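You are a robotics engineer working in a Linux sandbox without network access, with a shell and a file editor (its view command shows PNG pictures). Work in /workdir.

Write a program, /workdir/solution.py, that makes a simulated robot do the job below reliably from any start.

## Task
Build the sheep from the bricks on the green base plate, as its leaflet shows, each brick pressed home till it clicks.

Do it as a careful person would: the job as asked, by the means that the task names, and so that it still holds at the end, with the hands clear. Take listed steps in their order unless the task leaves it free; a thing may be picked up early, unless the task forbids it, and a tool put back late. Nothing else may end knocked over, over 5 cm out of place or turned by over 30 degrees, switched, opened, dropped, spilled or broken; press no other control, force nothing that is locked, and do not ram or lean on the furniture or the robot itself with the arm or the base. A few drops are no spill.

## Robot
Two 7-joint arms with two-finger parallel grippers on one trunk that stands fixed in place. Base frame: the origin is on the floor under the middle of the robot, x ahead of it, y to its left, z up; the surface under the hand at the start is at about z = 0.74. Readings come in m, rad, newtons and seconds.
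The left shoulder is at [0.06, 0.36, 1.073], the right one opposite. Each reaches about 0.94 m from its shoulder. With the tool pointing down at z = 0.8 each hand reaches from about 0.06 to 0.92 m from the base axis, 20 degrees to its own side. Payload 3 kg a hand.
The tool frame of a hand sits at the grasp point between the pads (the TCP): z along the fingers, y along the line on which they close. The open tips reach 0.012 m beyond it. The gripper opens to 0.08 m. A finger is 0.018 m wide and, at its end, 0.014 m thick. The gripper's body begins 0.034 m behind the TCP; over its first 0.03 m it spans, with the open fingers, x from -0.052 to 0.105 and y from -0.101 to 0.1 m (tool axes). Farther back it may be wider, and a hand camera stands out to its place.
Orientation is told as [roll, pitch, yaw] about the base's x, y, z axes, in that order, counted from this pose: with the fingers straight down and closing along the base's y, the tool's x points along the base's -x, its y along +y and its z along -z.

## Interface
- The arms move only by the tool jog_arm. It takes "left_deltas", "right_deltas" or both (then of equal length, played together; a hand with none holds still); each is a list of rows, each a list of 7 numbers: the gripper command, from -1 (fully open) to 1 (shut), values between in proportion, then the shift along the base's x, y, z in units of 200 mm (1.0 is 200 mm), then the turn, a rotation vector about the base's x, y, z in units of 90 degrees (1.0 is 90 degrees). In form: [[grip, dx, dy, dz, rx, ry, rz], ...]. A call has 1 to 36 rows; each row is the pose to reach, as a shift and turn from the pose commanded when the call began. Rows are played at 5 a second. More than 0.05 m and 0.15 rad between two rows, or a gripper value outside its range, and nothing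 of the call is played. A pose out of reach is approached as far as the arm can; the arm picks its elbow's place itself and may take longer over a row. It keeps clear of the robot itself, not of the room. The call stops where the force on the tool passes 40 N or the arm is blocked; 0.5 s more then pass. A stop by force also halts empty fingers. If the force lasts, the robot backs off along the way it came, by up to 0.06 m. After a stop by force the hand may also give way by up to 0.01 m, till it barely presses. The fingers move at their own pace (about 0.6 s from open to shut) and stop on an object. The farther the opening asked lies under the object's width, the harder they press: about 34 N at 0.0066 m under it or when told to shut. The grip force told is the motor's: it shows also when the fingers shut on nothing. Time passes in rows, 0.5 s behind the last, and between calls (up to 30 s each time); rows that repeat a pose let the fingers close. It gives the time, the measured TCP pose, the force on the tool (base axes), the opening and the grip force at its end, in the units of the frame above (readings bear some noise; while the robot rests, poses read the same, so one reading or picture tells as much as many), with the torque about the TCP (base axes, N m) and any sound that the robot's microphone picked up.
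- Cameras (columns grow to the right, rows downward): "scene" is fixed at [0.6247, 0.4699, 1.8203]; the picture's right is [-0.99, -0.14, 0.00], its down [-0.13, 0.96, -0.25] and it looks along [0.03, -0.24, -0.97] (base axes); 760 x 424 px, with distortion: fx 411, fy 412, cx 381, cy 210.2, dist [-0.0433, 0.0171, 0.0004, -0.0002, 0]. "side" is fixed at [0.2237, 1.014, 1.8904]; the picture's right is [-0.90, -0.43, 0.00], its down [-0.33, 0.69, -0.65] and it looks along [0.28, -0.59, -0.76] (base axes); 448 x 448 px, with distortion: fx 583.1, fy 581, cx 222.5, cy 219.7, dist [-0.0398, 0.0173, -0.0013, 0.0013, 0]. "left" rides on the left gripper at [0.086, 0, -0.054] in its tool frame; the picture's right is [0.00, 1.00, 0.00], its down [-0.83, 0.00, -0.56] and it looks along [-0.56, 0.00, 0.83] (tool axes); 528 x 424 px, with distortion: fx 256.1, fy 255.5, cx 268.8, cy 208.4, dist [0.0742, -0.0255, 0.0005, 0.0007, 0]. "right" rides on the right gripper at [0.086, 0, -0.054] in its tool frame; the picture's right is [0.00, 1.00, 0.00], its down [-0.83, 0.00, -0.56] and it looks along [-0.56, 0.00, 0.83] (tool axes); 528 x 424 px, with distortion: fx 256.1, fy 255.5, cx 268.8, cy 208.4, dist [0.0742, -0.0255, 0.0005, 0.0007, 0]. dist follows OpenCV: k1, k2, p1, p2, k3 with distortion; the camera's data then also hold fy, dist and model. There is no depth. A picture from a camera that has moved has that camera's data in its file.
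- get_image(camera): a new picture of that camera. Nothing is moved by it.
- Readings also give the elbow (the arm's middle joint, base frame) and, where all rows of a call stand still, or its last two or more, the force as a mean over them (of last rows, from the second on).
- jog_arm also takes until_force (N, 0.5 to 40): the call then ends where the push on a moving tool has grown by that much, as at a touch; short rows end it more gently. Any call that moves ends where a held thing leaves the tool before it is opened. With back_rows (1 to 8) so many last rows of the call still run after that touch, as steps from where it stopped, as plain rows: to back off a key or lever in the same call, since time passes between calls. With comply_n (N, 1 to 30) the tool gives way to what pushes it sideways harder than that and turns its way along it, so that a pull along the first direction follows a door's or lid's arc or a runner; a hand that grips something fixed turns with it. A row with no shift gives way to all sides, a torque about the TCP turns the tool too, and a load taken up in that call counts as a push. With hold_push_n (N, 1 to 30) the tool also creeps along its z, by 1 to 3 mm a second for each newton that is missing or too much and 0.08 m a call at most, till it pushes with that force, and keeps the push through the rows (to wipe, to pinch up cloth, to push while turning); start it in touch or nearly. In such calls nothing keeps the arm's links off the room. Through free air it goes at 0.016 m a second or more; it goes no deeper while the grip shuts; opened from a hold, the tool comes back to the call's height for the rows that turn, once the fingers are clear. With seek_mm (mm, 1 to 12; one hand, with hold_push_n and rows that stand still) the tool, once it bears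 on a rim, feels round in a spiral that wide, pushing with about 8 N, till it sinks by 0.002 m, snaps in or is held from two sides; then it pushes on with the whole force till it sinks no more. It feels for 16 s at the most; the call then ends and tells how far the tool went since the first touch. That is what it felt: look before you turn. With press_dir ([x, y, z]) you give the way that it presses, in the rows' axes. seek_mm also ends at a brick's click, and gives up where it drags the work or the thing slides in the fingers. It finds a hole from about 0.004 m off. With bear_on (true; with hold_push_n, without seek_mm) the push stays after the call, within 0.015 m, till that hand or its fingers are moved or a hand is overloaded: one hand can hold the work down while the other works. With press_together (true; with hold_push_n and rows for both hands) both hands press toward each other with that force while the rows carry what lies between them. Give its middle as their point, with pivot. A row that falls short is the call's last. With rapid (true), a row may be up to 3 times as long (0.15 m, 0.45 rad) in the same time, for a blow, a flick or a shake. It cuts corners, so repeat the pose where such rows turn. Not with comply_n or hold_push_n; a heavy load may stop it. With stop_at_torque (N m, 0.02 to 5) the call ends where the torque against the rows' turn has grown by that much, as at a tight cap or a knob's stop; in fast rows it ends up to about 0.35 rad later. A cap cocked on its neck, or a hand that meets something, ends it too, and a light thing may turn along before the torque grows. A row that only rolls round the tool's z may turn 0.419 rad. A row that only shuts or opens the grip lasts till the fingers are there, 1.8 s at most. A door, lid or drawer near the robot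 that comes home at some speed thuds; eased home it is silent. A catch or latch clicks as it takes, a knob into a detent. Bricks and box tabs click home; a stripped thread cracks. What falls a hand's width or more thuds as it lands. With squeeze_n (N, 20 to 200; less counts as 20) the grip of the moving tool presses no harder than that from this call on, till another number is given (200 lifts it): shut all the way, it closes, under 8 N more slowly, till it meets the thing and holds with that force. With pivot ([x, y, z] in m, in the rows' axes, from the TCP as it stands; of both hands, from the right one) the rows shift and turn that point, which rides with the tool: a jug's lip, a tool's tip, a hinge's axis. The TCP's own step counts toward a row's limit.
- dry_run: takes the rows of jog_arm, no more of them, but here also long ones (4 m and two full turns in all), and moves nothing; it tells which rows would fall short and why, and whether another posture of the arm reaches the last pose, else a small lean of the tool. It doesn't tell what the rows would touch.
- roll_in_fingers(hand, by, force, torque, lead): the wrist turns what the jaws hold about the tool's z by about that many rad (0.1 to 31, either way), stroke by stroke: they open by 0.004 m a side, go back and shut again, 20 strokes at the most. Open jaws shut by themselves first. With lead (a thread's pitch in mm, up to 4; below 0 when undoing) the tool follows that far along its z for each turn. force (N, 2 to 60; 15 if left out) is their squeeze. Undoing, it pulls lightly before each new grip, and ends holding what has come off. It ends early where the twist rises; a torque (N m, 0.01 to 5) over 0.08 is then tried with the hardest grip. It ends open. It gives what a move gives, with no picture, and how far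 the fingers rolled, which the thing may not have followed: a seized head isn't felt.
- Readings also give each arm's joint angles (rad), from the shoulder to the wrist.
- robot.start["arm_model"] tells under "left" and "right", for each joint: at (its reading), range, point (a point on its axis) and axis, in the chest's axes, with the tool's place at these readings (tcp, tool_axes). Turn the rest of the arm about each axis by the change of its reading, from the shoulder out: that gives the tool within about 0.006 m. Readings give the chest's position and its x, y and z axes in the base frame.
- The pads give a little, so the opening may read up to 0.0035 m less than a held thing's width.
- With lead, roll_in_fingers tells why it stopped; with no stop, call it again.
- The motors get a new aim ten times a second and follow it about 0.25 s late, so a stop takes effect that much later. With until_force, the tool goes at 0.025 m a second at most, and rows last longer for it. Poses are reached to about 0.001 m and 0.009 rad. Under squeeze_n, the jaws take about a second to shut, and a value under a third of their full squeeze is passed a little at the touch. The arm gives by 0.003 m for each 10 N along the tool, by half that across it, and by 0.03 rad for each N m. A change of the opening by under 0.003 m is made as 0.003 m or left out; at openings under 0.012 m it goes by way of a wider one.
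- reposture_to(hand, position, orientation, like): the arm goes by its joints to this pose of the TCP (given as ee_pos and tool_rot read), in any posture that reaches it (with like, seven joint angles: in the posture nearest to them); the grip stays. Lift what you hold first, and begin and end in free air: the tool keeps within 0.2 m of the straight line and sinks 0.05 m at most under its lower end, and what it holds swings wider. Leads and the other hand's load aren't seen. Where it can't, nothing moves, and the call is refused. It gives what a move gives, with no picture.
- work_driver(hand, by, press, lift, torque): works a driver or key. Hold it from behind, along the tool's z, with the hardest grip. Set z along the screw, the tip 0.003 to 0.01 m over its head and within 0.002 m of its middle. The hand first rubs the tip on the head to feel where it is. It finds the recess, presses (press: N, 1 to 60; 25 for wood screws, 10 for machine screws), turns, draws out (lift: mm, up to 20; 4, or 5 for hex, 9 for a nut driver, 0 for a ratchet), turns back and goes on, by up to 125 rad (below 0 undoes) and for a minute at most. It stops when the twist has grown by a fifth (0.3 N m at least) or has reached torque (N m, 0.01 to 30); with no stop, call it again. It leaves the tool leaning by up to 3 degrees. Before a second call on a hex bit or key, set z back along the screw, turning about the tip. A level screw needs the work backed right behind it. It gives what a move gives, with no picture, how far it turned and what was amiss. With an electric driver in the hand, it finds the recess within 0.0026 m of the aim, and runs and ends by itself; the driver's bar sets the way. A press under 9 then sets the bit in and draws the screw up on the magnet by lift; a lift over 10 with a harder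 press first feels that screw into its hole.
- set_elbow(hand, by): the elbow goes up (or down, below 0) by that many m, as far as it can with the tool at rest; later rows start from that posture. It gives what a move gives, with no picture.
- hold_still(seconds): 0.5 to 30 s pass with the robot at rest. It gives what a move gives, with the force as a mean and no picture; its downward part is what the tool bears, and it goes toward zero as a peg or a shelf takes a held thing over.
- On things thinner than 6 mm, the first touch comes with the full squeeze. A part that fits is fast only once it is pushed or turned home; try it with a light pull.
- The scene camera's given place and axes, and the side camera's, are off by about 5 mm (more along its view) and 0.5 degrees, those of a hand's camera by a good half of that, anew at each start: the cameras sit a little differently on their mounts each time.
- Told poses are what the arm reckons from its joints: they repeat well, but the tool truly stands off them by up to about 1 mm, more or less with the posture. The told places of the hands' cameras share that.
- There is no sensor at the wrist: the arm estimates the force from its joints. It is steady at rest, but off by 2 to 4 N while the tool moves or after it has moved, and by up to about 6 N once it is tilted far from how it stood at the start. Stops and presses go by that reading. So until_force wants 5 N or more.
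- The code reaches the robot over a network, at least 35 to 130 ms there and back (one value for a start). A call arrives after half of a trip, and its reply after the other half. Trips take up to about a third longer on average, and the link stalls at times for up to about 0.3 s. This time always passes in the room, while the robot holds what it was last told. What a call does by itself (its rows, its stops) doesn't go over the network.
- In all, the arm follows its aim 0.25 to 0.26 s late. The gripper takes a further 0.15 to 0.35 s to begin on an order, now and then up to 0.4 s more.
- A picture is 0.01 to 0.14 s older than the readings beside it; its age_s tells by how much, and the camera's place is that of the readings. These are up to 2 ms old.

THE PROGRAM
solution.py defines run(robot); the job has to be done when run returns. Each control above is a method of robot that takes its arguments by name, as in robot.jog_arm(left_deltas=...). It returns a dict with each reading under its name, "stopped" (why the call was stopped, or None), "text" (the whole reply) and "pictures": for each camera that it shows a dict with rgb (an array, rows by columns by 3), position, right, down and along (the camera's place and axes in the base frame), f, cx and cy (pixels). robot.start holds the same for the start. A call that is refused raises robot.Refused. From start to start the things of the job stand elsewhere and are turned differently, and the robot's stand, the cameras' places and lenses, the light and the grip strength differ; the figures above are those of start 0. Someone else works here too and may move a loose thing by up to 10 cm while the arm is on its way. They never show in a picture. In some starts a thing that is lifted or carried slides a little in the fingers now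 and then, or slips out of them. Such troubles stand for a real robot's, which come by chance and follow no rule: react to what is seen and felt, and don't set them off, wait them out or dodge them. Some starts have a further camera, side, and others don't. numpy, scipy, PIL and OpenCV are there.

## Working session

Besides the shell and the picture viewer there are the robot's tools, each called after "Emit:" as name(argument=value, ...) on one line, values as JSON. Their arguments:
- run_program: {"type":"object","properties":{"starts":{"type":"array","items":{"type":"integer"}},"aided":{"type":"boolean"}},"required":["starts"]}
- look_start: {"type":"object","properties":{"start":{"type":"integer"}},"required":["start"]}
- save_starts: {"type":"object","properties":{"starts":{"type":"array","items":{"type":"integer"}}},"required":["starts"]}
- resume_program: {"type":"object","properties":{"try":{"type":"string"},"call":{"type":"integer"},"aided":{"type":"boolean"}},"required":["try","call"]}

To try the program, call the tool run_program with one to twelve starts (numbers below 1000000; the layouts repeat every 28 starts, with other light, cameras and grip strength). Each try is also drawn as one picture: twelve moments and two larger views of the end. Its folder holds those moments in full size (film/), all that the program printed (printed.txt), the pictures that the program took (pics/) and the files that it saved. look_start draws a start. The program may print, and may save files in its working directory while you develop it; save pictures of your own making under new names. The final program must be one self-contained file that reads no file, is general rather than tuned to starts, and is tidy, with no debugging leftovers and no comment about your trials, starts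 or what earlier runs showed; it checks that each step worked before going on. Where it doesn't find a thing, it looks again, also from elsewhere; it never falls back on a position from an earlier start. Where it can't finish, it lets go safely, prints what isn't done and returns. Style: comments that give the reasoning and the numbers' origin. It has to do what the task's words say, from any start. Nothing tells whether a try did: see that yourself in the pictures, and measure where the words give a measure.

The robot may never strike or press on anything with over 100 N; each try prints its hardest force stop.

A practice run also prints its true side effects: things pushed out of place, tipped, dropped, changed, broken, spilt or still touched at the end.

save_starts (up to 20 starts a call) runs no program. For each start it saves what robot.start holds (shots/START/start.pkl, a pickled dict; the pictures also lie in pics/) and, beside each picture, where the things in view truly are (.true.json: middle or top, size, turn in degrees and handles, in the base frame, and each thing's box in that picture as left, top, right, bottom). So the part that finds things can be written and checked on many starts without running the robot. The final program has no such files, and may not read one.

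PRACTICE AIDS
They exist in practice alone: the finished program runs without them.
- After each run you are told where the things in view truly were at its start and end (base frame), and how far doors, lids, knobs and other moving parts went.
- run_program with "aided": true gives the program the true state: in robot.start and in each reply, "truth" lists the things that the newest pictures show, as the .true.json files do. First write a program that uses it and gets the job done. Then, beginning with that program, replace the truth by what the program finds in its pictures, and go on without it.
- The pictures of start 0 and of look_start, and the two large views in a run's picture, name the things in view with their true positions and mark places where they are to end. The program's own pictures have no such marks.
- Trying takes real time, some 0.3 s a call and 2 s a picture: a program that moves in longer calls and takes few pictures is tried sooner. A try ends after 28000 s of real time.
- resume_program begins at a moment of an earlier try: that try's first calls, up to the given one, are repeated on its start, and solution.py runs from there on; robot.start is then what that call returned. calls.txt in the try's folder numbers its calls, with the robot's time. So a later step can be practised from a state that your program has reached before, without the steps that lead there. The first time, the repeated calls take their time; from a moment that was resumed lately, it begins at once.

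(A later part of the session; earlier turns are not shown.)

```bash
cd /workdir && cat src/c_hand.py src/d_find.py src/e_table.py
```

```text
# ----------------------------------------------------------------------------
# Moving a hand. Its pose is (x, y, z, yaw, tilt): the jaws always stay level,
# and a tilt above 0 swings the camera up, so that it looks more steeply down.
# ----------------------------------------------------------------------------

UP = np.array([0, 0, 1.0, 0, 0])
JAW_ROOM = 0.008  # the jaws open this much wider than a brick


class Snag(Exception):
    """Something went otherwise than planned, so the step must be begun afresh."""


class Stopped(Snag):
    """The hand has met something."""


class OutOfReach(Snag):
    """The arm has fallen short of a pose."""


class Lost(Snag):
    """A brick lies in some unknown way near a spot; with None for that, anywhere."""

    def __init__(self, step, spot):
        super().__init__(f"the {step.name} has gone astray")
        self.step, self.spot = step, spot


def tool_frame(pose):
    return flat(*pose[:4]) @ frame(turn=(0, pose[4], 0)) @ np.diag([-1.0, 1, -1, 1])


def pose_of(tool):
    yaw = np.arctan2(-tool[0, 1], tool[1, 1])
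    forward = tool[0, 2] * np.cos(yaw) + tool[1, 2] * np.sin(yaw)
    return np.array([*tool[:3, 3], yaw, np.arctan2(-forward, -tool[2, 2])])


def pose_bringing(held, target):
    """The hand's pose that brings a brick, held thus in the tool's frame, to the target."""
    pose = pose_of(target @ inverse(held))
    pose[:3] += target[:3, 3] - (tool_frame(pose) @ held)[:3, 3]
    return pose


def jaw_width(shape, held):
    """The width of a brick between the jaws, as held in the tool's frame."""
    return shape.size[np.abs(held[1, :3]).argmax()]


def squared(shape, lying):
    """How a brick is held, in the tool's frame, once the jaws have shut on it as it
    lay: they turn it till its walls are flat on the pads, and centre it."""
    line = lying[1, :3]
    axis = np.abs(line).argmax()
    wall = lying[:3, :3] @ (line * ((1, 1, 0) if shape.form == "round" and axis < 2 else np.eye(3)[axis]))
    turn = np.cross(wall, (0, 1, 0))
    held = frame(turn=turn * np.arctan2(np.linalg.norm(turn), wall[1]) / max(np.linalg.norm(turn), 1e-9)) @ lying
    held[1, 3] -= apply(held, shape.middle)[1]
    return held


def is_near(pose, other, shift, turn):
    return (np.abs(pose - other) < [shift] * 3 + [turn] * 2).all()


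def between(start, goal, count):
    """Even steps from start to goal, without the start."""
    return np.linspace(start, goal, int(np.ceil(max(count, 1))) + 1)[1:]


class Hand:
    """One arm with its gripper and camera. While it holds a brick, load is that
    brick's step and held its pose in the tool's frame."""

    def __init__(self, robot, side):
        self.robot, self.side = robot, side
        model = robot.start["arm_model"][side]
        self.shoulder = np.add(model["point"][0], robot.start["chest position"])
        # The last joint turns 164 degrees either way from this yaw (counted from
        # the direction in which the arm points).
        self.middle_yaw = np.mean(model["range"][6]) * np.sign(model["axis"][6][2])
        self.sounds, self.load, self.held, self.unreached = [], None, None, []
        self.note(robot.start)
        self.aim, self.commanded, self.asked_opening = self.pose, self.tool, self.opening
        self.mount = inverse(self.tool) @ told_camera(robot.start["pictures"][side])
        self.calibrated = self.levelled = False

    def note(self, reply):
        turn = Rotation.from_euler("xyz", reply[f"{self.side}_tool_rot"]).as_rotvec()
        self.tool = frame(reply[f"{self.side}_ee_pos"], turn) @ tool_frame(np.zeros(5))
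        self.pose = self.unwound(pose_of(self.tool))
        self.opening = reply[f"{self.side}_opening"]
        self.upper_arm_roll = reply[f"{self.side}_joint angles"][2]
        self.force = np.array(reply[f"{self.side}_contact_force"])
        self.sounds += re.findall("click|pop", str(reply.get("heard", "")))

    def polar(self, pose):
        """A pose as (radius, bearing, z, twist, tilt) about the shoulder; the twist
        tells how far the wrist stands from the middle of its range."""
        x, y = pose[:2] - self.shoulder[:2]
        bearing = np.arctan2(y, x)
        return np.array([np.hypot(x, y), bearing, pose[2],
                         wrap(pose[3] - bearing - self.middle_yaw), pose[4]])

    def from_polar(self, polar):
        radius, bearing, z, twist, tilt = polar
        x, y = self.shoulder[:2] + radius * np.array([np.cos(bearing), np.sin(bearing)])
        return np.array([x, y, z, bearing + self.middle_yaw + twist, tilt])

    def unwound(self, pose):
        """The same pose with its yaw counted as the wrist must turn to get there."""
        return self.from_polar(self.polar(pose))

    def reaches(self, pose, spare=0.0):
        """Whether the arm can take a pose. By its model the wrist's joint lies 0.207 m
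        behind the tool and 0.088 m aside, and gets 0.2 to 0.719 m from the shoulder."""
        axis = tool_frame(pose)[:3, 2]
        back = self.shoulder - (pose[:3] - 0.207 * axis)
        aside = back - axis * (back @ axis)
        stretch = np.linalg.norm(back - 0.088 * aside / np.linalg.norm(aside))
        _, bearing, _, twist, _ = self.polar(pose)
        return (0.215 + spare < stretch < 0.712 - spare and abs(twist) < 2.6 - 5 * spare
                # The wrist can't bend the fingers far back toward the shoulder.
                and axis[0] * np.cos(bearing) + axis[1] * np.sin(bearing) > -0.5
                and not any(is_near(self.unwound(pose), other, 0.02, 0.15) for other in self.unreached))

    def play(self, poses, **options):
        """Run through poses and come to rest at the last; raises Snag if stopped."""
        grip = float(np.clip(1 - 2 * self.asked_opening / FULL_OPENING, -1, 1))
        # 16 rows turn by less than half a turn, so their rotation vectors never wrap.
        for first in range(0, len(poses), 16):
            part, back = np.array(poses[first:first + 16]), inverse(self.commanded)
            # The robot keeps its commanded pose to 0.1 mm and 1 mrad. Finer poses would be
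            # rounded there, and from call to call the two accounts would drift apart.
            part[:, :3] = part[:, :3].round(4)
            part[:, 3:] += wrap(part[:, 3:]).round(3) - wrap(part[:, 3:])
            # The interface counts in units of 0.2 m and 90 degrees.
            rows = [[grip, *(pose[:3] - self.commanded[:3, 3]) / 0.2,
                     *rotvec(tool_frame(pose) @ back) / (np.pi / 2)] for pose in [*part, part[-1]]]
            try:
                reply = self.robot.jog_arm(**{f"{self.side}_deltas": rows}, **options)
            except self.robot.Refused as refusal:
                raise OutOfReach(f"a move of the {self.side} arm was refused") from refusal
            self.note(reply)
            short = next((key for key in reply if "out of reach" in key), None)
            trouble = reply["stopped"] or short
            self.aim = self.pose if trouble else part[-1]
            self.commanded = self.tool if trouble else tool_frame(self.aim)
            # The pads give by about 1 mm; jaws that have shut farther have lost their brick.
            if self.load and ("left the tool" in str(trouble)
                              or self.opening < jaw_width(self.load.shape, self.held) - 0.004):
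                step, self.load = self.load, None
                raise Lost(step, self.pose[:3])
            if trouble:
                raise (OutOfReach if short else Stopped)(f"the {self.side} arm stopped: {trouble}")

    def sweep(self, poses):
        """Run through poses in free air. Left to itself the arm lets its elbow wander
        round, and in the end jams its shoulder; so the elbow is set upright on the way."""
        for first in range(0, len(poses), 16):
            self.play(poses[first:first + 16])
            if abs(self.upper_arm_roll) > 0.4:
                with contextlib.suppress(self.robot.Refused):
                    self.note(self.robot.set_elbow(hand=self.side, by=0.2))

    def move(self, goal, stride=0.04, **options):
        """Go straight to a pose."""
        way = self.unwound(goal) - self.aim
        count = max(np.linalg.norm(way[:3]) / stride, np.linalg.norm(way[3:]) / 0.12)
        self.play(between(self.aim, self.aim + way, count), **options)

    def set_opening(self, opening):
        self.asked_opening = opening
        self.play([self.aim] * 3)

    def lower(self, goal):
        """Go down to a pose, or till something is touched; tells whether it got there."""
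        with contextlib.suppress(Stopped):
            self.move(goal, 0.004, until_force=12)
        return self.pose[2] < goal[2] + 0.002

    def let_go(self, opening):
        """Open the jaws so wide, and rise clear of what they held."""
        self.load = None
        self.set_opening(min(opening, FULL_OPENING))
        self.move(self.aim + 0.04 * UP, 0.01)

    def look(self):
        picture = self.robot.get_image(camera=self.side)["pictures"][self.side]
        if not self.calibrated and self.opening > FULL_OPENING - 0.002:
            mount, quality = fit_mount(View(picture, self.tool, self.mount, self.opening), self.opening)
            if quality > 0.6:
                self.mount, self.calibrated = mount, True
        view = View(picture, self.tool, self.mount, self.opening)
        if self.load:
            view.carried = [self.load.shape.hull.moved(self.tool @ self.held)]
        return view

    def points(self):
        """Points all over the hand and what it holds, in the tool's frame."""
        points = hand_points(round(max(self.opening, self.asked_opening), 3))
        if self.load:
            points = np.vstack([points, apply(self.held, self.load.shape.hull.surface(0.006))])
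        return points


# ----------------------------------------------------------------------------
# Finding bricks in a picture
# ----------------------------------------------------------------------------

# Colours that can't be told apart pixel by pixel go together.
FAMILIES = (("red",), ("yellow",), ("black", "white"))


def silhouette(view, bodies, grow=0):
    """The pixels that convex bodies cover, each given by its corners."""
    mask = np.zeros(view.image.shape[:2], np.uint8)
    for corners in bodies:
        local = apply(inverse(view.camera), corners)
        if local[:, 2].min() > 0.005:
            ring = cv2.convexHull(np.clip(view.pixels(local), -2000, 2000).astype(np.float32))
            cv2.fillConvexPoly(mask, np.round(ring * 16).astype(np.int32), 1, shift=4)
    return grown(mask, grow)


def grown(mask, by):
    kernel = cv2.getStructuringElement(cv2.MORPH_ELLIPSE, (2 * abs(by) + 1,) * 2)
    return (cv2.dilate if by > 0 else cv2.erode)(mask.astype(np.uint8), kernel) > 0


class Colours:
    """A picture's pixels sorted by colour.

    Light and colour cast change from picture to picture, so each pixel is held
    against the table round it, in logarithms: its lightness, blue against red, and
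    green against both. A shadow changes the first alone. On the blue-grey table,
    white and black read about -0.3 in blue, wood -0.8, red and yellow -1.5. In green,
    red reads -0.55, yellow +0.35 and the base plate +0.7.
    """

    def __init__(self, view, hidden, likely_table):
        red, green, blue = np.log(cv2.GaussianBlur(view.image, (0, 0), 0.7) + 6).transpose(2, 0, 1)
        shades = np.dstack([(red + green + blue) / 3, blue - red, green - (red + blue) / 2])
        sample = likely_table & ~hidden
        usual = np.median(shades[sample if sample.sum() > 2000 else ~hidden], axis=0)
        coarse, shown = shades[::4, ::4], ~hidden[::4, ::4]
        table = usual
        for _ in range(3):
            off = coarse - table
            near = shown & (np.hypot(off[..., 1], off[..., 2]) < 0.12) & (np.abs(off[..., 0]) < 0.5)
            weight = near.astype(np.float32)
            total = cv2.GaussianBlur(coarse * weight[..., None], (0, 0), 8) + 0.01 * usual
            table = total / (cv2.GaussianBlur(weight, (0, 0), 8) + 0.01)[..., None]
        off = shades - cv2.resize(table, tuple(view.size))
        self.light, blue, green = off.transpose(2, 0, 1)
        thing = (np.hypot(blue, green) > 0.16) | (self.light > 0.45) | (self.light < -0.68)
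        self.table = ~thing & ~hidden
        thing &= ~hidden
        grey, dark = (blue > -0.6) & (np.abs(green) < 0.3), self.light < -0.55
        self.masks = {"red": thing & (blue < -0.85) & (green < -0.28), "green": thing & (green > 0.3) & (blue > -0.85),
                      "yellow": thing & (blue < -0.95) & (green > 0.08), "black": thing & grey & dark,
                      "white": thing & grey & ~dark & (np.abs(green) < 0.08)}
        self.hidden = hidden

    def bare_share(self, outline):
        """How much of an outline shows bare table."""
        core = grown(outline, -1)
        return (core & self.table).sum() / max(core.sum(), 1)

    def prevails(self, colour, outline):
        """Whether a brick is of this colour. Glare whitens up to half of a black one."""
        core = grown(outline, -1) & ~self.hidden
        return (core & self.masks[colour]).sum() > (0.62 if colour == "white" else 0.35) * core.sum()


class Brick:
    """A brick as seen lying loose. Its distance tells from how far it was
    seen; it is doubtful once a closer look has failed to show it."""

    def __init__(self, kind, pose, distance=np.inf):
        self.kind, self.shape, self.pose = kind, SHAPES[kind[1]], pose
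        self.distance, self.doubtful = distance, False
        self.place, self.hull = apply(pose, self.shape.middle), self.shape.hull.moved(pose)
        # A stray is one that doesn't stand on the table, studs up.
        self.stray = bool(pose[2, 2] < 0.995 or pose[2, 3] > TABLE + 0.004)

    def outline(self, view, grow=0):
        return silhouette(view, [apply(self.pose, body) for body in self.shape.outlines], grow)

    def overlaps(self, other):
        return any((np.abs(apply(inverse(a.pose), b.place)[:2]) < a.shape.half + 0.004).all()
                   for a, b in ((self, other), (other, self)))


def middle_of(blob):
    return np.argwhere(blob).mean(axis=0)[::-1]


def rough_poses(view, shape, merit, middle):
    """Poses of a shape whose outlines gather the most merit from the pixels near
    the middle of a blob, with that merit. A slope gets one for each quarter turn."""
    start = view.on_level(middle, TABLE + shape.height / 2)[0]
    pixel = np.linalg.norm(start - view.eye) / view.focal[0]
    # Worked at 1.5 mm a pixel at the finest.
    scale = min(1.0, pixel / 0.0015)
    half = int((np.linalg.norm(shape.half) + 0.08) / pixel * scale)
    window = cv2.warpAffine(merit, np.c_[np.eye(2) * scale, half - middle * scale], (2 * half,) * 2)

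    def settled(pose):
        """Slide the outline that the shape has at a pose to where it gathers most."""
        corners = (view.project(apply(pose, shape.hull.corners)) - middle) * scale
        low = np.floor(corners.min(axis=0))
        size = np.ceil(corners.max(axis=0) - low).astype(int) + 1
        if size.max() >= 2 * half:
            return -np.inf, pose
        stencil = np.zeros(size[::-1], np.float32)
        ring = cv2.convexHull((corners - low).astype(np.float32))
        cv2.fillConvexPoly(stencil, np.round(ring * 16).astype(np.int32), 1.0, shift=4)
        _, gain, _, at = cv2.minMaxLoc(cv2.matchTemplate(window, stencil, cv2.TM_CCORR))
        before, after = view.on_level(middle + np.array([low, np.subtract(at, half)]) / scale
                                      + (corners.mean(axis=0) - low) / scale, start[2])
        return gain / scale ** 2, slid(pose, *(after - before)[:2], 0)

    guesses = [settled(flat(*start[:2], TABLE, yaw)) for yaw in np.arange(0, shape.period - 0.01, np.radians(10))]
    sectors = 4 if shape.form == "slope" else 1
    best = [max(guesses[k * len(guesses) // sectors:(k + 1) * len(guesses) // sectors], key=lambda guess: guess[0])
            for k in range(sectors)]
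    # Seen from near by, an outline changes as it slides, so it is drawn anew.
    return [settled(settled(pose)[1]) for _, pose in best]


def best_brick(view, colours, blob, family):
    """The brick that best explains a blob, by its outline and by its edges."""
    area, guesses = blob.sum(), []
    for kind in KINDS:
        own = blob & colours.masks[kind[0]]
        if kind[0] in family and own.sum() > 0.15 * area:
            # Glare whitens a black slope and shade blackens a white wall, so the
            # family's other colour counts too. Bare table counts against.
            merit = (0.7 * blob + 0.3 * own - 1.0 * colours.table - 0.05).astype(np.float32)
            guesses += [(gain / area, kind, pose)
                        for gain, pose in rough_poses(view, SHAPES[kind[1]], merit, middle_of(blob))]
    best, best_score, most = None, 0, max((guess[0] for guess in guesses), default=0)
    for gain, kind, pose in guesses:
        if gain < most - 0.15:
            continue
        shape = SHAPES[kind[1]]
        turn = np.pi / 4 if shape.form == "round" else 0.18
        pose, quality = fit_on_table(view, shape.model, pose, 0.004, turn)
        brick = Brick(kind, pose, np.linalg.norm(pose[:3, 3] - view.eye))
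        outline = brick.outline(view)
        bare = colours.bare_share(outline)
        score = quality + (outline & blob).sum() / area - 2 * bare
        brick.quality, brick.score = quality, score  #DEV
        if quality > GOOD_FIT and bare < 0.15 and colours.prevails(kind[0], outline) and score > best_score:
            best, best_score = brick, score
    return best


def stands_free(view, colours, brick, explained):
    """Whether a brick is seen whole, and with nothing round it but the table and other
    bricks. That tells it from one in print, and from a piece of something else."""
    outline = brick.outline(view)
    ring = grown(outline, 7) & ~grown(outline, 3) & ~colours.hidden
    brick.more = round((ring & ~explained & colours.masks[brick.kind[0]]).sum() / max(ring.sum(), 1), 2)  #DEV
    brick.ring = round((ring & (colours.table | explained)).sum() / max(ring.sum(), 1), 2)  #DEV
    return (view.inside(view.project(brick.hull.corners), 7).all()
            and (outline & colours.hidden).sum() < 0.04 * outline.sum()
            and (ring & colours.table).sum() > 0.4 * ring.sum()
            and (ring & (colours.table | explained)).sum() > 0.88 * ring.sum())


def find_bricks(view, colours, known):
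    """The bricks in a picture, leaving out blobs that lie within the known pixels."""
    found = []
    for family in FAMILIES:
        rest = np.any([colours.masks[colour] for colour in family], axis=0)
        # A blob of several bricks gives them up one by one.
        for _ in range(3):
            count, labels = cv2.connectedComponents(grown(grown(rest, -2), 2).astype(np.uint8))
            rest = np.zeros_like(rest)
            for blob in (labels == k for k in range(1, count)):
                distance = np.linalg.norm(view.on_level(middle_of(blob), TABLE)[0] - view.eye)
                area = (blob & ~known).sum() * (distance / view.focal[0]) ** 2
                # The smallest brick shows 5 square cm, and a few together 150.
                if distance > 0.7 or not 0.00025 < area < 0.015:
                    continue
                brick = best_brick(view, colours, blob, family)
                if brick:
                    found.append(brick)
                    rest |= blob & ~brick.outline(view, 2)
    explained = np.any([known, *(brick.outline(view, 2) for brick in found)], axis=0)
    return [brick for brick in found if stands_free(view, colours, brick, explained)]


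def fit_plate(view, colours, model, pose, shift=0.006, turn=0.05):
    """Refine the pose of the base plate with what is built on it; None if it isn't there.
    Its studs also match a row off, so its outline must fit the green as well."""
    pose, quality = fit_on_table(view, model, pose, shift, turn, view.carried)
    outline = silhouette(view, [apply(pose, BASE.hull.corners)])
    shown = outline & ~colours.hidden & ~silhouette(view, [apply(pose, s.corners) for s in model.solids[1:]], 3)
    green = colours.masks["green"]
    within, beside = (green & shown).sum(), (green & grown(outline, 16) & ~grown(outline, 3)).sum()
    fit_plate.stats = (round(quality, 2), round(colours.bare_share(shown), 3), round(within / max(shown.sum(), 1), 2), round(beside / max(within, 1), 3))  #DEV
    fits = colours.bare_share(shown) < 0.03 and within > 0.5 * shown.sum() and beside < 0.02 * within
    return pose if fits and quality > POOR_FIT else None


def find_plate(view, colours, model, yaw):
    """The pose of the base plate with what is built on it, or None. Of the two ways
    round that it can be taken, the one nearer to the given yaw is."""
    green = grown(grown(colours.masks["green"], -2), 2)
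    merit = (green - 1.0 * colours.table - 0.05).astype(np.float32)
    count, labels = cv2.connectedComponents(grown(green, 12).astype(np.uint8))
    for blob in sorted((green & (labels == k) for k in range(1, count)), key=np.sum, reverse=True):
        for _, pose in rough_poses(view, BASE, merit, middle_of(blob)) if blob.sum() > 800 else ():
            pose = slid(pose, 0, 0, yaw + wrap(yaw_of(pose) - yaw, np.pi) - yaw_of(pose))
            pose = fit_plate(view, colours, model, pose, turn=0.1)
            if pose is not None and view.inside(view.project(apply(pose, BASE.hull.corners))).all():
                return pose
    return None


# ----------------------------------------------------------------------------
# What is known of the table
# ----------------------------------------------------------------------------

CELL = 0.005
MAP_CORNER, MAP_SIZE = np.array([0.1, -0.9]), np.array([220, 420])
MAP_SPOTS = np.dstack([*(np.indices(MAP_SIZE) * CELL + MAP_CORNER[:, None, None]),
                       np.full(MAP_SIZE, TABLE)])
# Till more is known, the stretch right before the robot is taken for table.
AHEAD = (np.abs(MAP_SPOTS[..., :2] - (0.52, 0.1)) < (0.2, 0.5)).all(axis=-1)
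LOW_THING = 0.04  # the height allowed for whatever else lies about
NEAR = 0.3        # within this distance a picture shows the studs even of a black brick


def cells_of(points):
    index = np.clip(np.round((points[..., :2] - MAP_CORNER) / CELL), 0, MAP_SIZE - 1).astype(int)
    return index[..., 0], index[..., 1]


class Obstacles:
    """Bodies and a map of heights that the hand must stay above."""

    def __init__(self, solids, heights):
        self.solids, self.heights = solids, heights

    def lift_needed(self, points, margin):
        """How far the points must rise to be clear; 0 if they are."""
        return max(0.0, (self.heights[cells_of(points)] - points[:, 2]).max(),
                   *(solid.lift_needed(points, margin) for solid in self.solids))


class Table:
    """The loose bricks, the base plate with the count of bricks built on it, and
    a map of where nothing else stands."""

    def __init__(self):
        self.bricks, self.plate, self.plate_moved, self.built = [], None, False, 0
        # The sheep is built with its head to the robot's right, as near as may be,
        # which leaves the yellow brick's seat on the near side.
        self.heading = -np.pi / 2
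        self.clear, self.top = np.zeros((2, *MAP_SIZE), bool)
        self.heights = np.full(MAP_SIZE, TABLE + LOW_THING)

    def sheep(self, count):
        """The bodies of the plate and of the first count bricks on it."""
        if self.plate is None:
            return []
        return [BASE.hull.moved(self.plate),
                *(step.shape.hull.moved(self.plate @ step.seat) for step in SHEEP[:count])]

    def obstacles(self, built=None, bricks=None):
        """What stands on the table, or will with so much built and these bricks loose."""
        loose = [brick.hull for brick in (self.bricks if bricks is None else bricks)]
        return Obstacles(self.sheep(self.built if built is None else built) + loose, self.heights)

    def colours(self, view, solids):
        """A picture's colours, without the pixels of the hand and of these bodies."""
        hidden = silhouette(view, [solid.corners for solid in view.fingers + view.carried + solids], 4)
        pixels = np.indices(view.size[::-1] // 4)[::-1].reshape(2, -1).T * 4
        spots = view.on_level(pixels, TABLE)
        likely = (AHEAD | (self.heights == TABLE))[cells_of(spots)]
        likely = cv2.resize(likely.reshape(view.size[::-1] // 4).astype(np.uint8), tuple(view.size)) > 0
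        things = silhouette(view, [solid.corners for solid in self.obstacles().solids])
        return Colours(view, hidden, likely & ~things)

    def seek_plate(self, view):
        """Look for the plate anywhere in a picture; tells whether it was found."""
        plate = find_plate(view, self.colours(view, []), BUILT[self.built], self.heading)
        if plate is not None:
            self.plate, self.heading, self.plate_moved = plate, yaw_of(plate), False
        return plate is not None

    def track_plate(self, view):
        """Follow the plate's small shifts in a picture, which needn't show all of it."""
        plate = fit_plate(view, self.colours(view, []), BUILT[self.built], self.plate)
        trace('plate', *fit_plate.stats)  #DEV
        self.plate_moved = plate is None
        if self.plate_moved:
            raise Snag("the base plate isn't where it was")
        self.plate, self.heading = plate, yaw_of(plate)

    def absorb(self, view):
        """Bring all up to date with a picture."""
        colours = self.colours(view, self.sheep(self.built)[1:])
        if self.plate is None or colours.bare_share(silhouette(view, [self.sheep(0)[0].corners])) > 0.15:
            if self.seek_plate(view):
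                colours = self.colours(view, self.sheep(self.built)[1:])
        known = silhouette(view, [solid.corners for solid in self.sheep(self.built)], 2)
        self.bricks = [brick for brick in self.bricks if not view.inside(view.project(brick.place), 8)
                       or colours.bare_share(brick.outline(view)) < 0.3]
        for brick in self.bricks:
            if brick.distance < 0.8 * np.linalg.norm(brick.place - view.eye):
                known |= brick.outline(view, 3)
        for new in find_bricks(view, colours, known):
            rivals = [old for old in self.bricks if old.overlaps(new)]
            if all(new.distance < 1.25 * old.distance for old in rivals):
                self.bricks = [old for old in self.bricks if old not in rivals] + [new]
        self.map(view, colours)
        on_table = grown(self.top, 8) & (self.heights <= TABLE + LOW_THING)
        self.bricks = [brick for brick in self.bricks if on_table[cells_of(brick.place)]]

    def map(self, view, colours):
        """Mark bare table as clear, and also the ground under what is known from near by."""
        known = self.obstacles(0, [brick for brick in self.bricks if brick.distance < NEAR])
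        free = grown(colours.table, -1) | silhouette(view, [solid.corners for solid in known.solids], 3)
        local = apply(inverse(view.camera), MAP_SPOTS)
        pixels = view.pixels(local)
        seen = view.inside(pixels) & (local[..., 2] > 0) & (np.linalg.norm(local, axis=-1) < 0.7)
        column, row = np.round(pixels[seen]).astype(int).T
        self.clear[seen] |= free[row, column]
        # Floor and walls can look like the table, but they don't join up with it.
        _, labels = cv2.connectedComponents(grown(self.clear, -2).astype(np.uint8))
        self.top = grown(np.isin(labels, labels[AHEAD & (labels > 0)]), 2)
        # A thing wider than 0.2 m at the back is a card or the wall. A card leans back
        # by 30 degrees, so a ramp a little steeper than 60 degrees covers it.
        taken = grown(grown(~self.top, -1), 1)
        at_back = taken & np.maximum.accumulate(self.top, axis=0) & (MAP_SPOTS[..., 0] > 0.6)
        wide = cv2.blur(at_back.astype(np.float32), (41, 7)) > 0.9
        wide = at_back & (cv2.dilate(wide.astype(np.uint8), np.ones((7, 41))) > 0)
        depth = np.cumsum(np.maximum.accumulate(wide, axis=0), axis=0) * CELL
        tall = cv2.dilate(depth * np.tan(np.radians(62)), np.ones((3, 9)))
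        self.heights = TABLE + np.maximum(LOW_THING * grown(taken, 1), tall)

    def free_spots(self):
        """Spots for laying a brick down, and the room round each."""
        taken = (self.heights > TABLE).astype(np.uint8)
        for solid in self.obstacles(built=0).solids:
            cv2.fillConvexPoly(taken, cv2.convexHull(np.int32(cells_of(solid.corners))[::-1].T.copy()), 1)
        room = cv2.distanceTransform(1 - taken, cv2.DIST_L2, 5) * CELL
        return MAP_SPOTS[::4, ::4].reshape(-1, 3), room[::4, ::4].ravel()
```

```bash
cd /workdir && cat src/f_plan.py src/f_stray.py
```

```text
# ----------------------------------------------------------------------------
# Choosing grasps, places and ways
# ----------------------------------------------------------------------------

HOVER = 0.05        # a brick is looked at from this far above its grasp
MARGINS = (0.008, 0.0015)  # the room wished for round the hand, and the least that will do
LAYING_TILTS = np.radians([-25, 52])  # beyond these the hand's body meets the table before the tips


def tip_depth(tilt):
    """How far the lowest edge of the fingertips lies below the tool."""
    return TIP * np.cos(tilt) + 0.009 * abs(np.sin(tilt))


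def grip_height(wall, tilt):
    """How high the tool stands over the foot of a wall that it grips. On a low one the
    tips go as deep as is safe; on a brick's they clear the studs beside its seat."""
    return (0.0009 if wall < 2 * LAYER else 0.0065) + tip_depth(tilt)


class Grasp:
    """A hand's pose round a brick, and how the brick will be held once the jaws shut.
    A brick that looks the same when turned can be counted as lying turned so."""

    def __init__(self, hand, brick, pose, turn=0.0):
        self.hand, self.brick, self.pose = hand, brick, hand.unwound(pose)
        self.lying = brick.pose @ flat(0, 0, 0, turn)
        self.held = squared(brick.shape, inverse(tool_frame(pose)) @ self.lying)
        self.width = jaw_width(brick.shape, self.held)
        across = 2 * np.abs((brick.hull.corners - pose[:3]) @ tool_frame(pose)[:3, 1]).max()
        self.opening = round(min(across + JAW_ROOM, FULL_OPENING), 3)
        self.fits = across < self.opening - 0.005

    def possible(self, obstacles, margin, spare=0.0):
        """Whether the hand gets there, and can see the brick from above first."""
        hover = self.pose + HOVER * UP
        if not (self.fits and self.hand.reaches(self.pose, spare) and self.hand.reaches(hover, spare)):
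            return False
        tool = tool_frame(self.pose)
        hand = apply(tool, hand_points(self.opening))
        # Jaws that shut askew swing the brick round, which needs room as well.
        swung = apply(tool @ self.held, self.brick.shape.hull.surface(0.008)) + (0, 0, 0.001)
        eye = (tool_frame(hover) @ self.hand.mount)[:3, 3]
        sight = between(self.brick.place + (0, 0, 0.025), eye, 12)
        above = apply(tool_frame(hover), hand_points(FULL_OPENING))
        # A stray may touch things already, and was seen well from several sides.
        needed = [hand, above] if self.brick.stray else [hand, above, swung, sight]
        return not (self.brick.hull.lift_needed(apply(tool, HAND_BODY), 0.002)
                    or obstacles.lift_needed(np.vstack(needed), margin))


def seating_grips(step):
    """Ways to hold a brick, as poses of the hand in the plate's frame with it seated.

    The jaws shut across the sheep, where nothing is in their way, and right over
    the studs that take the push, so that it doesn't twist the brick.
    """
    x, y, z = step.studs_under(BUILT[SHEEP.index(step)].studs).mean(axis=0)
    if step.shape.form == "round":
        # Its seat is close under the sheep's flank, so the hand must lean away.
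        return [np.array([x, y, z + grip_height(step.shape.height, tilt), yaw, tilt])
                for yaw, tilt in np.radians([(45, -18), (70, -22), (90, -25)])]
    if step.aside.any() and step.shape.half.min() < 0.009:
        # The fingers are wider than this brick, and must stay off its neighbour.
        x += 0.003 * step.aside[0]
    return [np.array([x, y, z + grip_height(step.shape.height, 0), yaw, 0]) for yaw in (0, np.pi)]


def direct_grasps(hand, table, brick, step):
    """Grasps from which a brick can go straight onto its seat, the handiest first."""
    grasps, sheep = [], table.obstacles(SHEEP.index(step), [])
    for grip in seating_grips(step):
        tool, held = table.plate @ tool_frame(grip), inverse(tool_frame(grip)) @ step.seat
        opened = hand_points(round(jaw_width(step.shape, held) + JAW_ROOM, 3))
        if hand.reaches(pose_of(tool)) and not sheep.lift_needed(apply(tool, opened), MARGINS[1]):
            for turn in np.arange(0, 2 * np.pi - 0.1, step.shape.period):
                pose = pose_of(slid(brick.pose, 0, 0, turn) @ inverse(held))
                twists = [hand.polar(each)[3] for each in (hand.pose, pose, pose_of(tool))]
                effort = np.abs(np.diff(twists)).sum() + 20 * abs(grip[4])
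                grasps.append((effort, Grasp(hand, brick, pose, turn)))
    return [grasp for _, grasp in sorted(grasps, key=lambda pair: pair[0])]


def righting_tilt(held):
    """The hand's tilt at which a held brick has its studs up. One held by its studs
    can't be righted, only toppled, which any strong tilt does."""
    if abs(held[1, 2]) > 0.5:
        return np.pi / 2
    return wrap(np.arctan2(held[0, 2], -held[2, 2]) - 0.5) + 0.5


def jaw_lines(brick):
    """The ways that level jaws can meet two opposite faces of a brick: the hand's
    yaw, the brick's axis between the pads, and how far the faces are from upright."""
    round_one = brick.shape.form == "round"
    normals = [(1 if round_one else round(np.sin(turn)), (np.cos(turn), np.sin(turn), 0))
               for turn in np.radians(np.arange(0, 180, 15 if round_one else 90))]
    for axis, normal in normals + [(2, (0, 0, 1))]:
        x, y, z = brick.pose[:3, :3] @ normal
        if abs(z) < 0.65:
            yield from ((np.arctan2(-x, y) + half_turn, axis, abs(z)) for half_turn in (0, np.pi))


def fetching_grasps(hands, brick):
    """Any grasps that will do to move a brick, the plainest first. A tilt gains reach,
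    and so do a grip on the near end and jaws set askew, in line with the arm. A brick
    that has fallen over is taken with the hand leaning against the way it must turn."""
    grasps = []
    tilts = np.radians([0, 15, 25, 35, 45, 52] + [-15, -25] * brick.stray)
    askews = np.radians([0, 16, -16] + [8, -8, 25, -25] * (not brick.stray))
    for (yaw, axis, slant), along in itertools.product(jaw_lines(brick), (0, -1, 1)):
        body, ahead = brick.shape.between_walls(axis).moved(brick.pose), np.array([np.cos(yaw), np.sin(yaw), 0])
        offset = np.ptp(body.corners @ ahead) / 2 - 0.012
        if along and offset < 0.005:
            continue
        x, y, _ = body.corners.mean(axis=0) + along * offset * ahead
        foot, top = body.heights_at(x, y)
        foot = max(foot, top - 0.03)
        for hand, tilt, askew, higher in itertools.product(hands, tilts, askews, [0] + [0.001, 0.005] * brick.stray):
            pose = np.array([x, y, foot + higher + grip_height(top - foot, tilt), yaw + askew, tilt])
            if higher < top - foot - 0.005 and hand.reaches(pose):
                grasp = Grasp(hand, brick, pose)
                righting = righting_tilt(grasp.held)
                effort = (abs(tilt) + 3 * abs(askew) + 2 * slant + 10 * abs(along) * offset + 50 * higher
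                          + 3 * abs(righting - np.clip(righting, *LAYING_TILTS)) + 3 * (axis == 2)
                          + 0.8 * (brick.shape.form == "slope" and axis == 0) + 0.2 * hands.index(hand)
                          + 0.05 * abs(hand.polar(pose)[3] - hand.polar(hand.pose)[3]))
                grasps.append((effort, grasp))
    return [grasp for _, grasp in sorted(grasps, key=lambda pair: pair[0])]


def first_possible(grasps, obstacles):
    """The first of the grasps that has room to spare, else the first that just fits."""
    return next((grasp for margin in MARGINS for grasp in grasps if grasp.possible(obstacles, margin)), None)


def laying_pose(hand, spot, yaw):
    """The hand's pose for letting its brick go over a spot, as low as both can get and
    with the brick as nearly upright; and the brick's pose then."""
    righting = righting_tilt(hand.held)
    tilt = np.clip(righting, *LAYING_TILTS)
    if righting > tilt + 0.5:
        # Too far over to fall upright: the hand leans on, though that lifts the brick.
        tilt = min(righting, np.radians(85))
    tool = tool_frame([0, 0, 0, yaw, tilt])
    brick = Brick(hand.load.kind, tool @ hand.held)
    lowest = min(brick.hull.corners[:, 2].min(), apply(tool, hand_points(FULL_OPENING))[:, 2].min() - 0.0008)
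    pose = np.array([*(spot - brick.place)[:2], TABLE - lowest, yaw, tilt])
    return pose, Brick(brick.kind, tool_frame(pose) @ hand.held)


def resting_place(hand, builder, table):
    """A spot and the hand's yaw for laying its brick down, if possible so that the
    builder can take it from there to its seat."""
    step, obstacles = hand.load, table.obstacles()
    later = table.obstacles(SHEEP.index(step))
    opened = hand_points(round(min(hand.opening + 2 * JAW_ROOM, FULL_OPENING), 3))
    spots, room = table.free_spots()
    # A brick that is let go leaning falls over and needs room for that.
    level_pose, laid = laying_pose(hand, spots[0], 0)
    room = room - np.linalg.norm(step.shape.half) - 0.02 * laid.stray
    effort = np.linalg.norm(spots - hand.pose[:3], axis=1) - 5 * np.minimum(room, 0.04)
    makeshift = None
    for spot in spots[[index for index in np.argsort(effort) if room[index] > 0.015]]:
        upright = builder.from_polar(builder.polar(np.array([*spot, 0, 0])) * (1, 1, 1, 0, 0))
        if not builder.reaches(upright + HOVER * UP, 0.02) and makeshift:
            continue
        yaws = hand.pose[3] + np.radians([0, 30, -30, 60, -60, 90, -90])
        if level_pose[4] > LAYING_TILTS[1]:
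            # Leaning that far, the hand must point away from its shoulder.
            yaws = [hand.polar(np.array([*spot, 0, 0]))[1] + np.pi]
        for yaw in yaws:
            pose, laid = laying_pose(hand, spot, yaw)
            if (hand.reaches(pose, 0.02) and hand.reaches(pose + HOVER * UP, 0.02)
                    and not obstacles.lift_needed(apply(tool_frame(pose + 0.0005 * UP), opened), MARGINS[0])):
                makeshift = makeshift or (spot, yaw)
                if laid.stray or any(grasp.possible(later, MARGINS[0], 0.02)
                                     for grasp in direct_grasps(builder, table, laid, step)):
                    return spot, yaw
    if not makeshift:
        raise Snag(f"there is no room to lay the {step.name} down")
    return makeshift


def vantage(hand, table, spot, distance, yaws=None, tilt=np.radians(25)):
    """A pose from which the hand's camera looks down on a spot, or as nearly as it can."""
    obstacles, bearing = table.obstacles(), hand.polar(np.array([*spot, 0, 0]))[1]
    outward = np.array([np.cos(bearing), np.sin(bearing), 0])
    for short, farther, yaw in itertools.product(
            (0, 0.05, -0.05, 0.1, 0.15, 0.2, 0.3), (1, 1.3, 1.6), yaws or bearing + np.radians([0, -90, 90])):
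        pose = np.array([0, 0, 0, yaw, tilt])
        camera = tool_frame(pose) @ hand.mount
        pose[:3] = spot - short * outward - camera[:3, 3] - distance * farther * camera[:3, 2]
        if hand.reaches(pose, 0.015) and not obstacles.lift_needed(apply(tool_frame(pose), hand.points()), 0.02):
            return pose
    raise Snag("there is no place to look from")


def route(hand, table, goal):
    """Poses over everything from above the hand to above the goal. The arm draws in,
    swings round its shoulder and reaches out again, which keeps it within its range
    and off the cards at the back. Gives the way that stays lowest."""
    obstacles, points = table.obstacles(), hand.points()
    ends = np.array([hand.polar(hand.aim), hand.polar(goal)])
    inner, best = ends[ends[:, 0].argmin()], None
    # A brick is carried low, so that it can't fall far.
    level = ends[:, 2].min() if hand.load else ends[:, 2].max()
    for radius, tilt in [inner[[0, 4]], *((r, inner[4]) for r in (0.7, 0.6, 0.5) if r < inner[0]), (0.42, 0), (0.55, 0)]:
        corners = np.array([ends[0], *([radius, end[1], 0, end[3], tilt] for end in ends), ends[1]])
        corners[:, 2] = level
        way = [corners[0]]
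        for a, b in zip(corners, corners[1:]):
            r, bearing, _, twist, lean = np.abs(b - a)
            count = max(np.hypot(r, bearing * radius) / 0.04, np.hypot(bearing + twist, lean) / 0.12)
            way += list(between(a, b, count)) if count > 0.01 else []
        way = np.array([hand.from_polar(polar) for polar in way[:-1] + [corners[-1]]])
        needed = []
        for pose in way:
            placed = apply(tool_frame(pose), points)
            # 35 mm clear a loose brick, also one that hasn't been seen.
            needed.append(level + max(obstacles.lift_needed(placed, 0.012), TABLE + 0.035 - placed[:, 2].min()))
        needed[0], needed[-1] = max(needed[0], ends[0, 2]), max(needed[-1], ends[1, 2])
        # Each height is reached a row early and kept a row longer, by ramps that a row can climb.
        apart = np.abs(np.subtract.outer(*[range(len(way))] * 2))
        way[:, 2] = (needed - 0.028 * np.maximum(apart - 1, 0)).max(axis=1)
        if all(hand.reaches(pose, -0.005) for pose in way[1:-1]) and (not best or max(needed) < best[0] - 0.03):
            best = max(needed), way
            if best[0] < ends[:, 2].max() + 0.03:
                break
    if not best:
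        raise OutOfReach("there is no way to get there")
    return best[1]


# ----------------------------------------------------------------------------
# Finding a brick that has fallen, however it lies
# ----------------------------------------------------------------------------


def evidence(view, table, colour):
    """A picture marked 1 where it shows a colour that nothing known accounts for,
    and -1 where it shows the table or the base plate."""
    colours = table.colours(view, [])
    family = next(family for family in FAMILIES if colour in family)
    known = [brick.hull for brick in table.bricks if brick.kind[0] in family]
    known += [solid for solid, step in zip(table.sheep(table.built)[1:], SHEEP) if step.kind[0] in family]
    own = np.any([colours.masks[each] for each in family], axis=0)
    own &= ~silhouette(view, [solid.corners for solid in known], 3)
    pixels = np.argwhere(own)
    own[tuple(pixels.T)] = table.top[cells_of(view.on_level(pixels[:, ::-1], TABLE))] if len(pixels) else False
    return grown(grown(own, -1), 1).astype(np.float32) - (colours.table | colours.masks["green"])


def strange_spot(view, table, colour):
    """Where a picture shows the most of a colour that is unaccounted for, or None."""
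    count, labels = cv2.connectedComponents((evidence(view, table, colour) > 0).astype(np.uint8))
    best, most = None, 0.0002  # a third of what the smallest brick shows, in square metres
    for blob in (labels == k for k in range(1, count)):
        spot = view.on_level(middle_of(blob), TABLE + 0.02)[0]
        area = blob.sum() * (np.linalg.norm(spot - view.eye) / view.focal[0]) ** 2
        if area > most:
            best, most = spot, area
    return best


def marks_at(view, marks, points):
    """What a marked picture reads at points in space; 0 beyond its border."""
    pixels = view.project(points).astype(np.float32)
    return cv2.remap(marks, pixels.reshape(len(pixels), -1, 2), None, cv2.INTER_LINEAR).reshape(pixels.shape[:-1])


def climbed(poses, merit, shifts):
    """Move each of many poses to where it has more merit, by ever smaller random steps.
    Gives the poses and their merits."""
    random, best = np.random.default_rng(0), merit(poses)
    for shift in shifts:
        trials = poses.copy()
        trials[:, :3, 3] += random.normal(0, shift, (len(poses), 3))
        turns = Rotation.from_rotvec(random.normal(0, shift / 0.03, (len(poses), 3)))
        trials[:, :3, :3] = turns.as_matrix() @ poses[:, :3, :3]
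        merits = merit(trials)
        poses, best = np.where((merits > best)[:, None, None], trials, poses), np.maximum(merits, best)
    return poses, best


def fallen_brick(views, table, kind, spot):
    """The brick that views from several sides show near a spot, or None.

    Its outlines tell where it is and how its walls stand. Which way its studs point
    is then told by its edges.
    """
    shape, solids = SHAPES[kind[1]], table.obstacles().solids
    marked = [(view, evidence(view, table, kind[0])) for view in views]
    soft, softer = ([(view, cv2.GaussianBlur(marks, (0, 0), blur)) for view, marks in marked] for blur in (2, 6))
    grid = steps_within(0.1, 0.005)
    places = np.stack(np.meshgrid(spot[0] + grid, spot[1] + grid, TABLE + np.arange(0.005, 0.16, 0.005)), axis=-1)
    votes = sum(marks_at(view, marks, places) for view, marks in softer)
    middle = places.reshape(-1, 3)[votes.argmax()]
    # From here on, poses are those of the middle of the brick's body.
    model = shape.model.moved(frame((0, 0, -shape.height / 2)))
    skin = model.solids[0].surface(shape.size.max() / 9)
    near = [solid for solid in solids if solid.depth(middle) > -0.07]

    def merit(poses):
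        points = skin @ poses[:, :3, :3].transpose(0, 2, 1) + poses[:, None, :3, 3]
        sunk = np.max([TABLE - points[..., 2], *(solid.depth(points) - STUD_HEIGHT for solid in near)], axis=(0, 2))
        return np.mean([marks_at(view, marks, points) for view, marks in soft], axis=(0, 2)) - 30 * sunk.clip(0)

    def best_fit(guesses):
        """Fit each different guess to the edges. The best has found the most of them
        beyond those that would be met by chance."""
        fits, tried = [], []
        for pose in guesses:
            turns = [inverse(other) @ pose for other in tried]
            if any(turn[2, 2] > 0.97 and abs(wrap(yaw_of(turn), shape.period)) < 0.25 for turn in turns):
                continue
            tried.append(pose)
            for reaches in ((6, 5, 4, 3), (3, 2, 1.5, 1)):
                pose, quality = fit_in_space(views, model, pose, [0.004] * 3 + [0.15] * 3, near, reaches=reaches)
            count = sum(len(view.edges_of(model, pose, near)) for view in views)
            fits.append(((quality - 0.3) * count, quality, pose))
        fallen_brick.all = [(round(f[0]), round(f[1], 2), round(float(merit(f[2][None])[0]), 2), f[2] @ frame((0, 0, -shape.height / 2))) for f in fits]  #DEV
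        return max(fits, key=lambda fit: fit[0])[1:]

    sides = [frame(turn=turn) for turn in Rotation.create_group("O").as_rotvec()]
    starts = np.array([flat(*middle, yaw) @ side for side in sides for yaw in np.radians([0, 22, 45, 67])])
    poses, merits = climbed(starts, merit, np.geomspace(0.008, 0.0005, 150))
    trace('votes', round(float(votes.max()), 2), middle.round(3), 'merit', merits.max().round(2))  #DEV
    _, pose = best_fit(poses[np.argsort(-merits)[:30]])
    size = np.ptp(skin, axis=0)
    quality, pose = best_fit([pose @ side for side in sides if np.allclose(np.abs(side[:3, :3] @ size), size, atol=0.005)])
    trace('fallen', round(quality, 2), merit(pose[None]).round(2))  #DEV
    if quality < POOR_FIT or merit(pose[None])[0] < 0:
        return None
    return Brick(kind, pose @ frame((0, 0, -shape.height / 2)), 0)


def sits_on(brick, seat):
    """Whether a brick lies on its seat, near enough for a push to bring it home."""
    off = inverse(seat) @ brick.pose
    return (np.abs(off[:3, 3]) < (0.002, 0.002, 0.006)).all() and off[2, 2] > 0.98 and abs(wrap(yaw_of(off), brick.shape.period)) < 0.1
```

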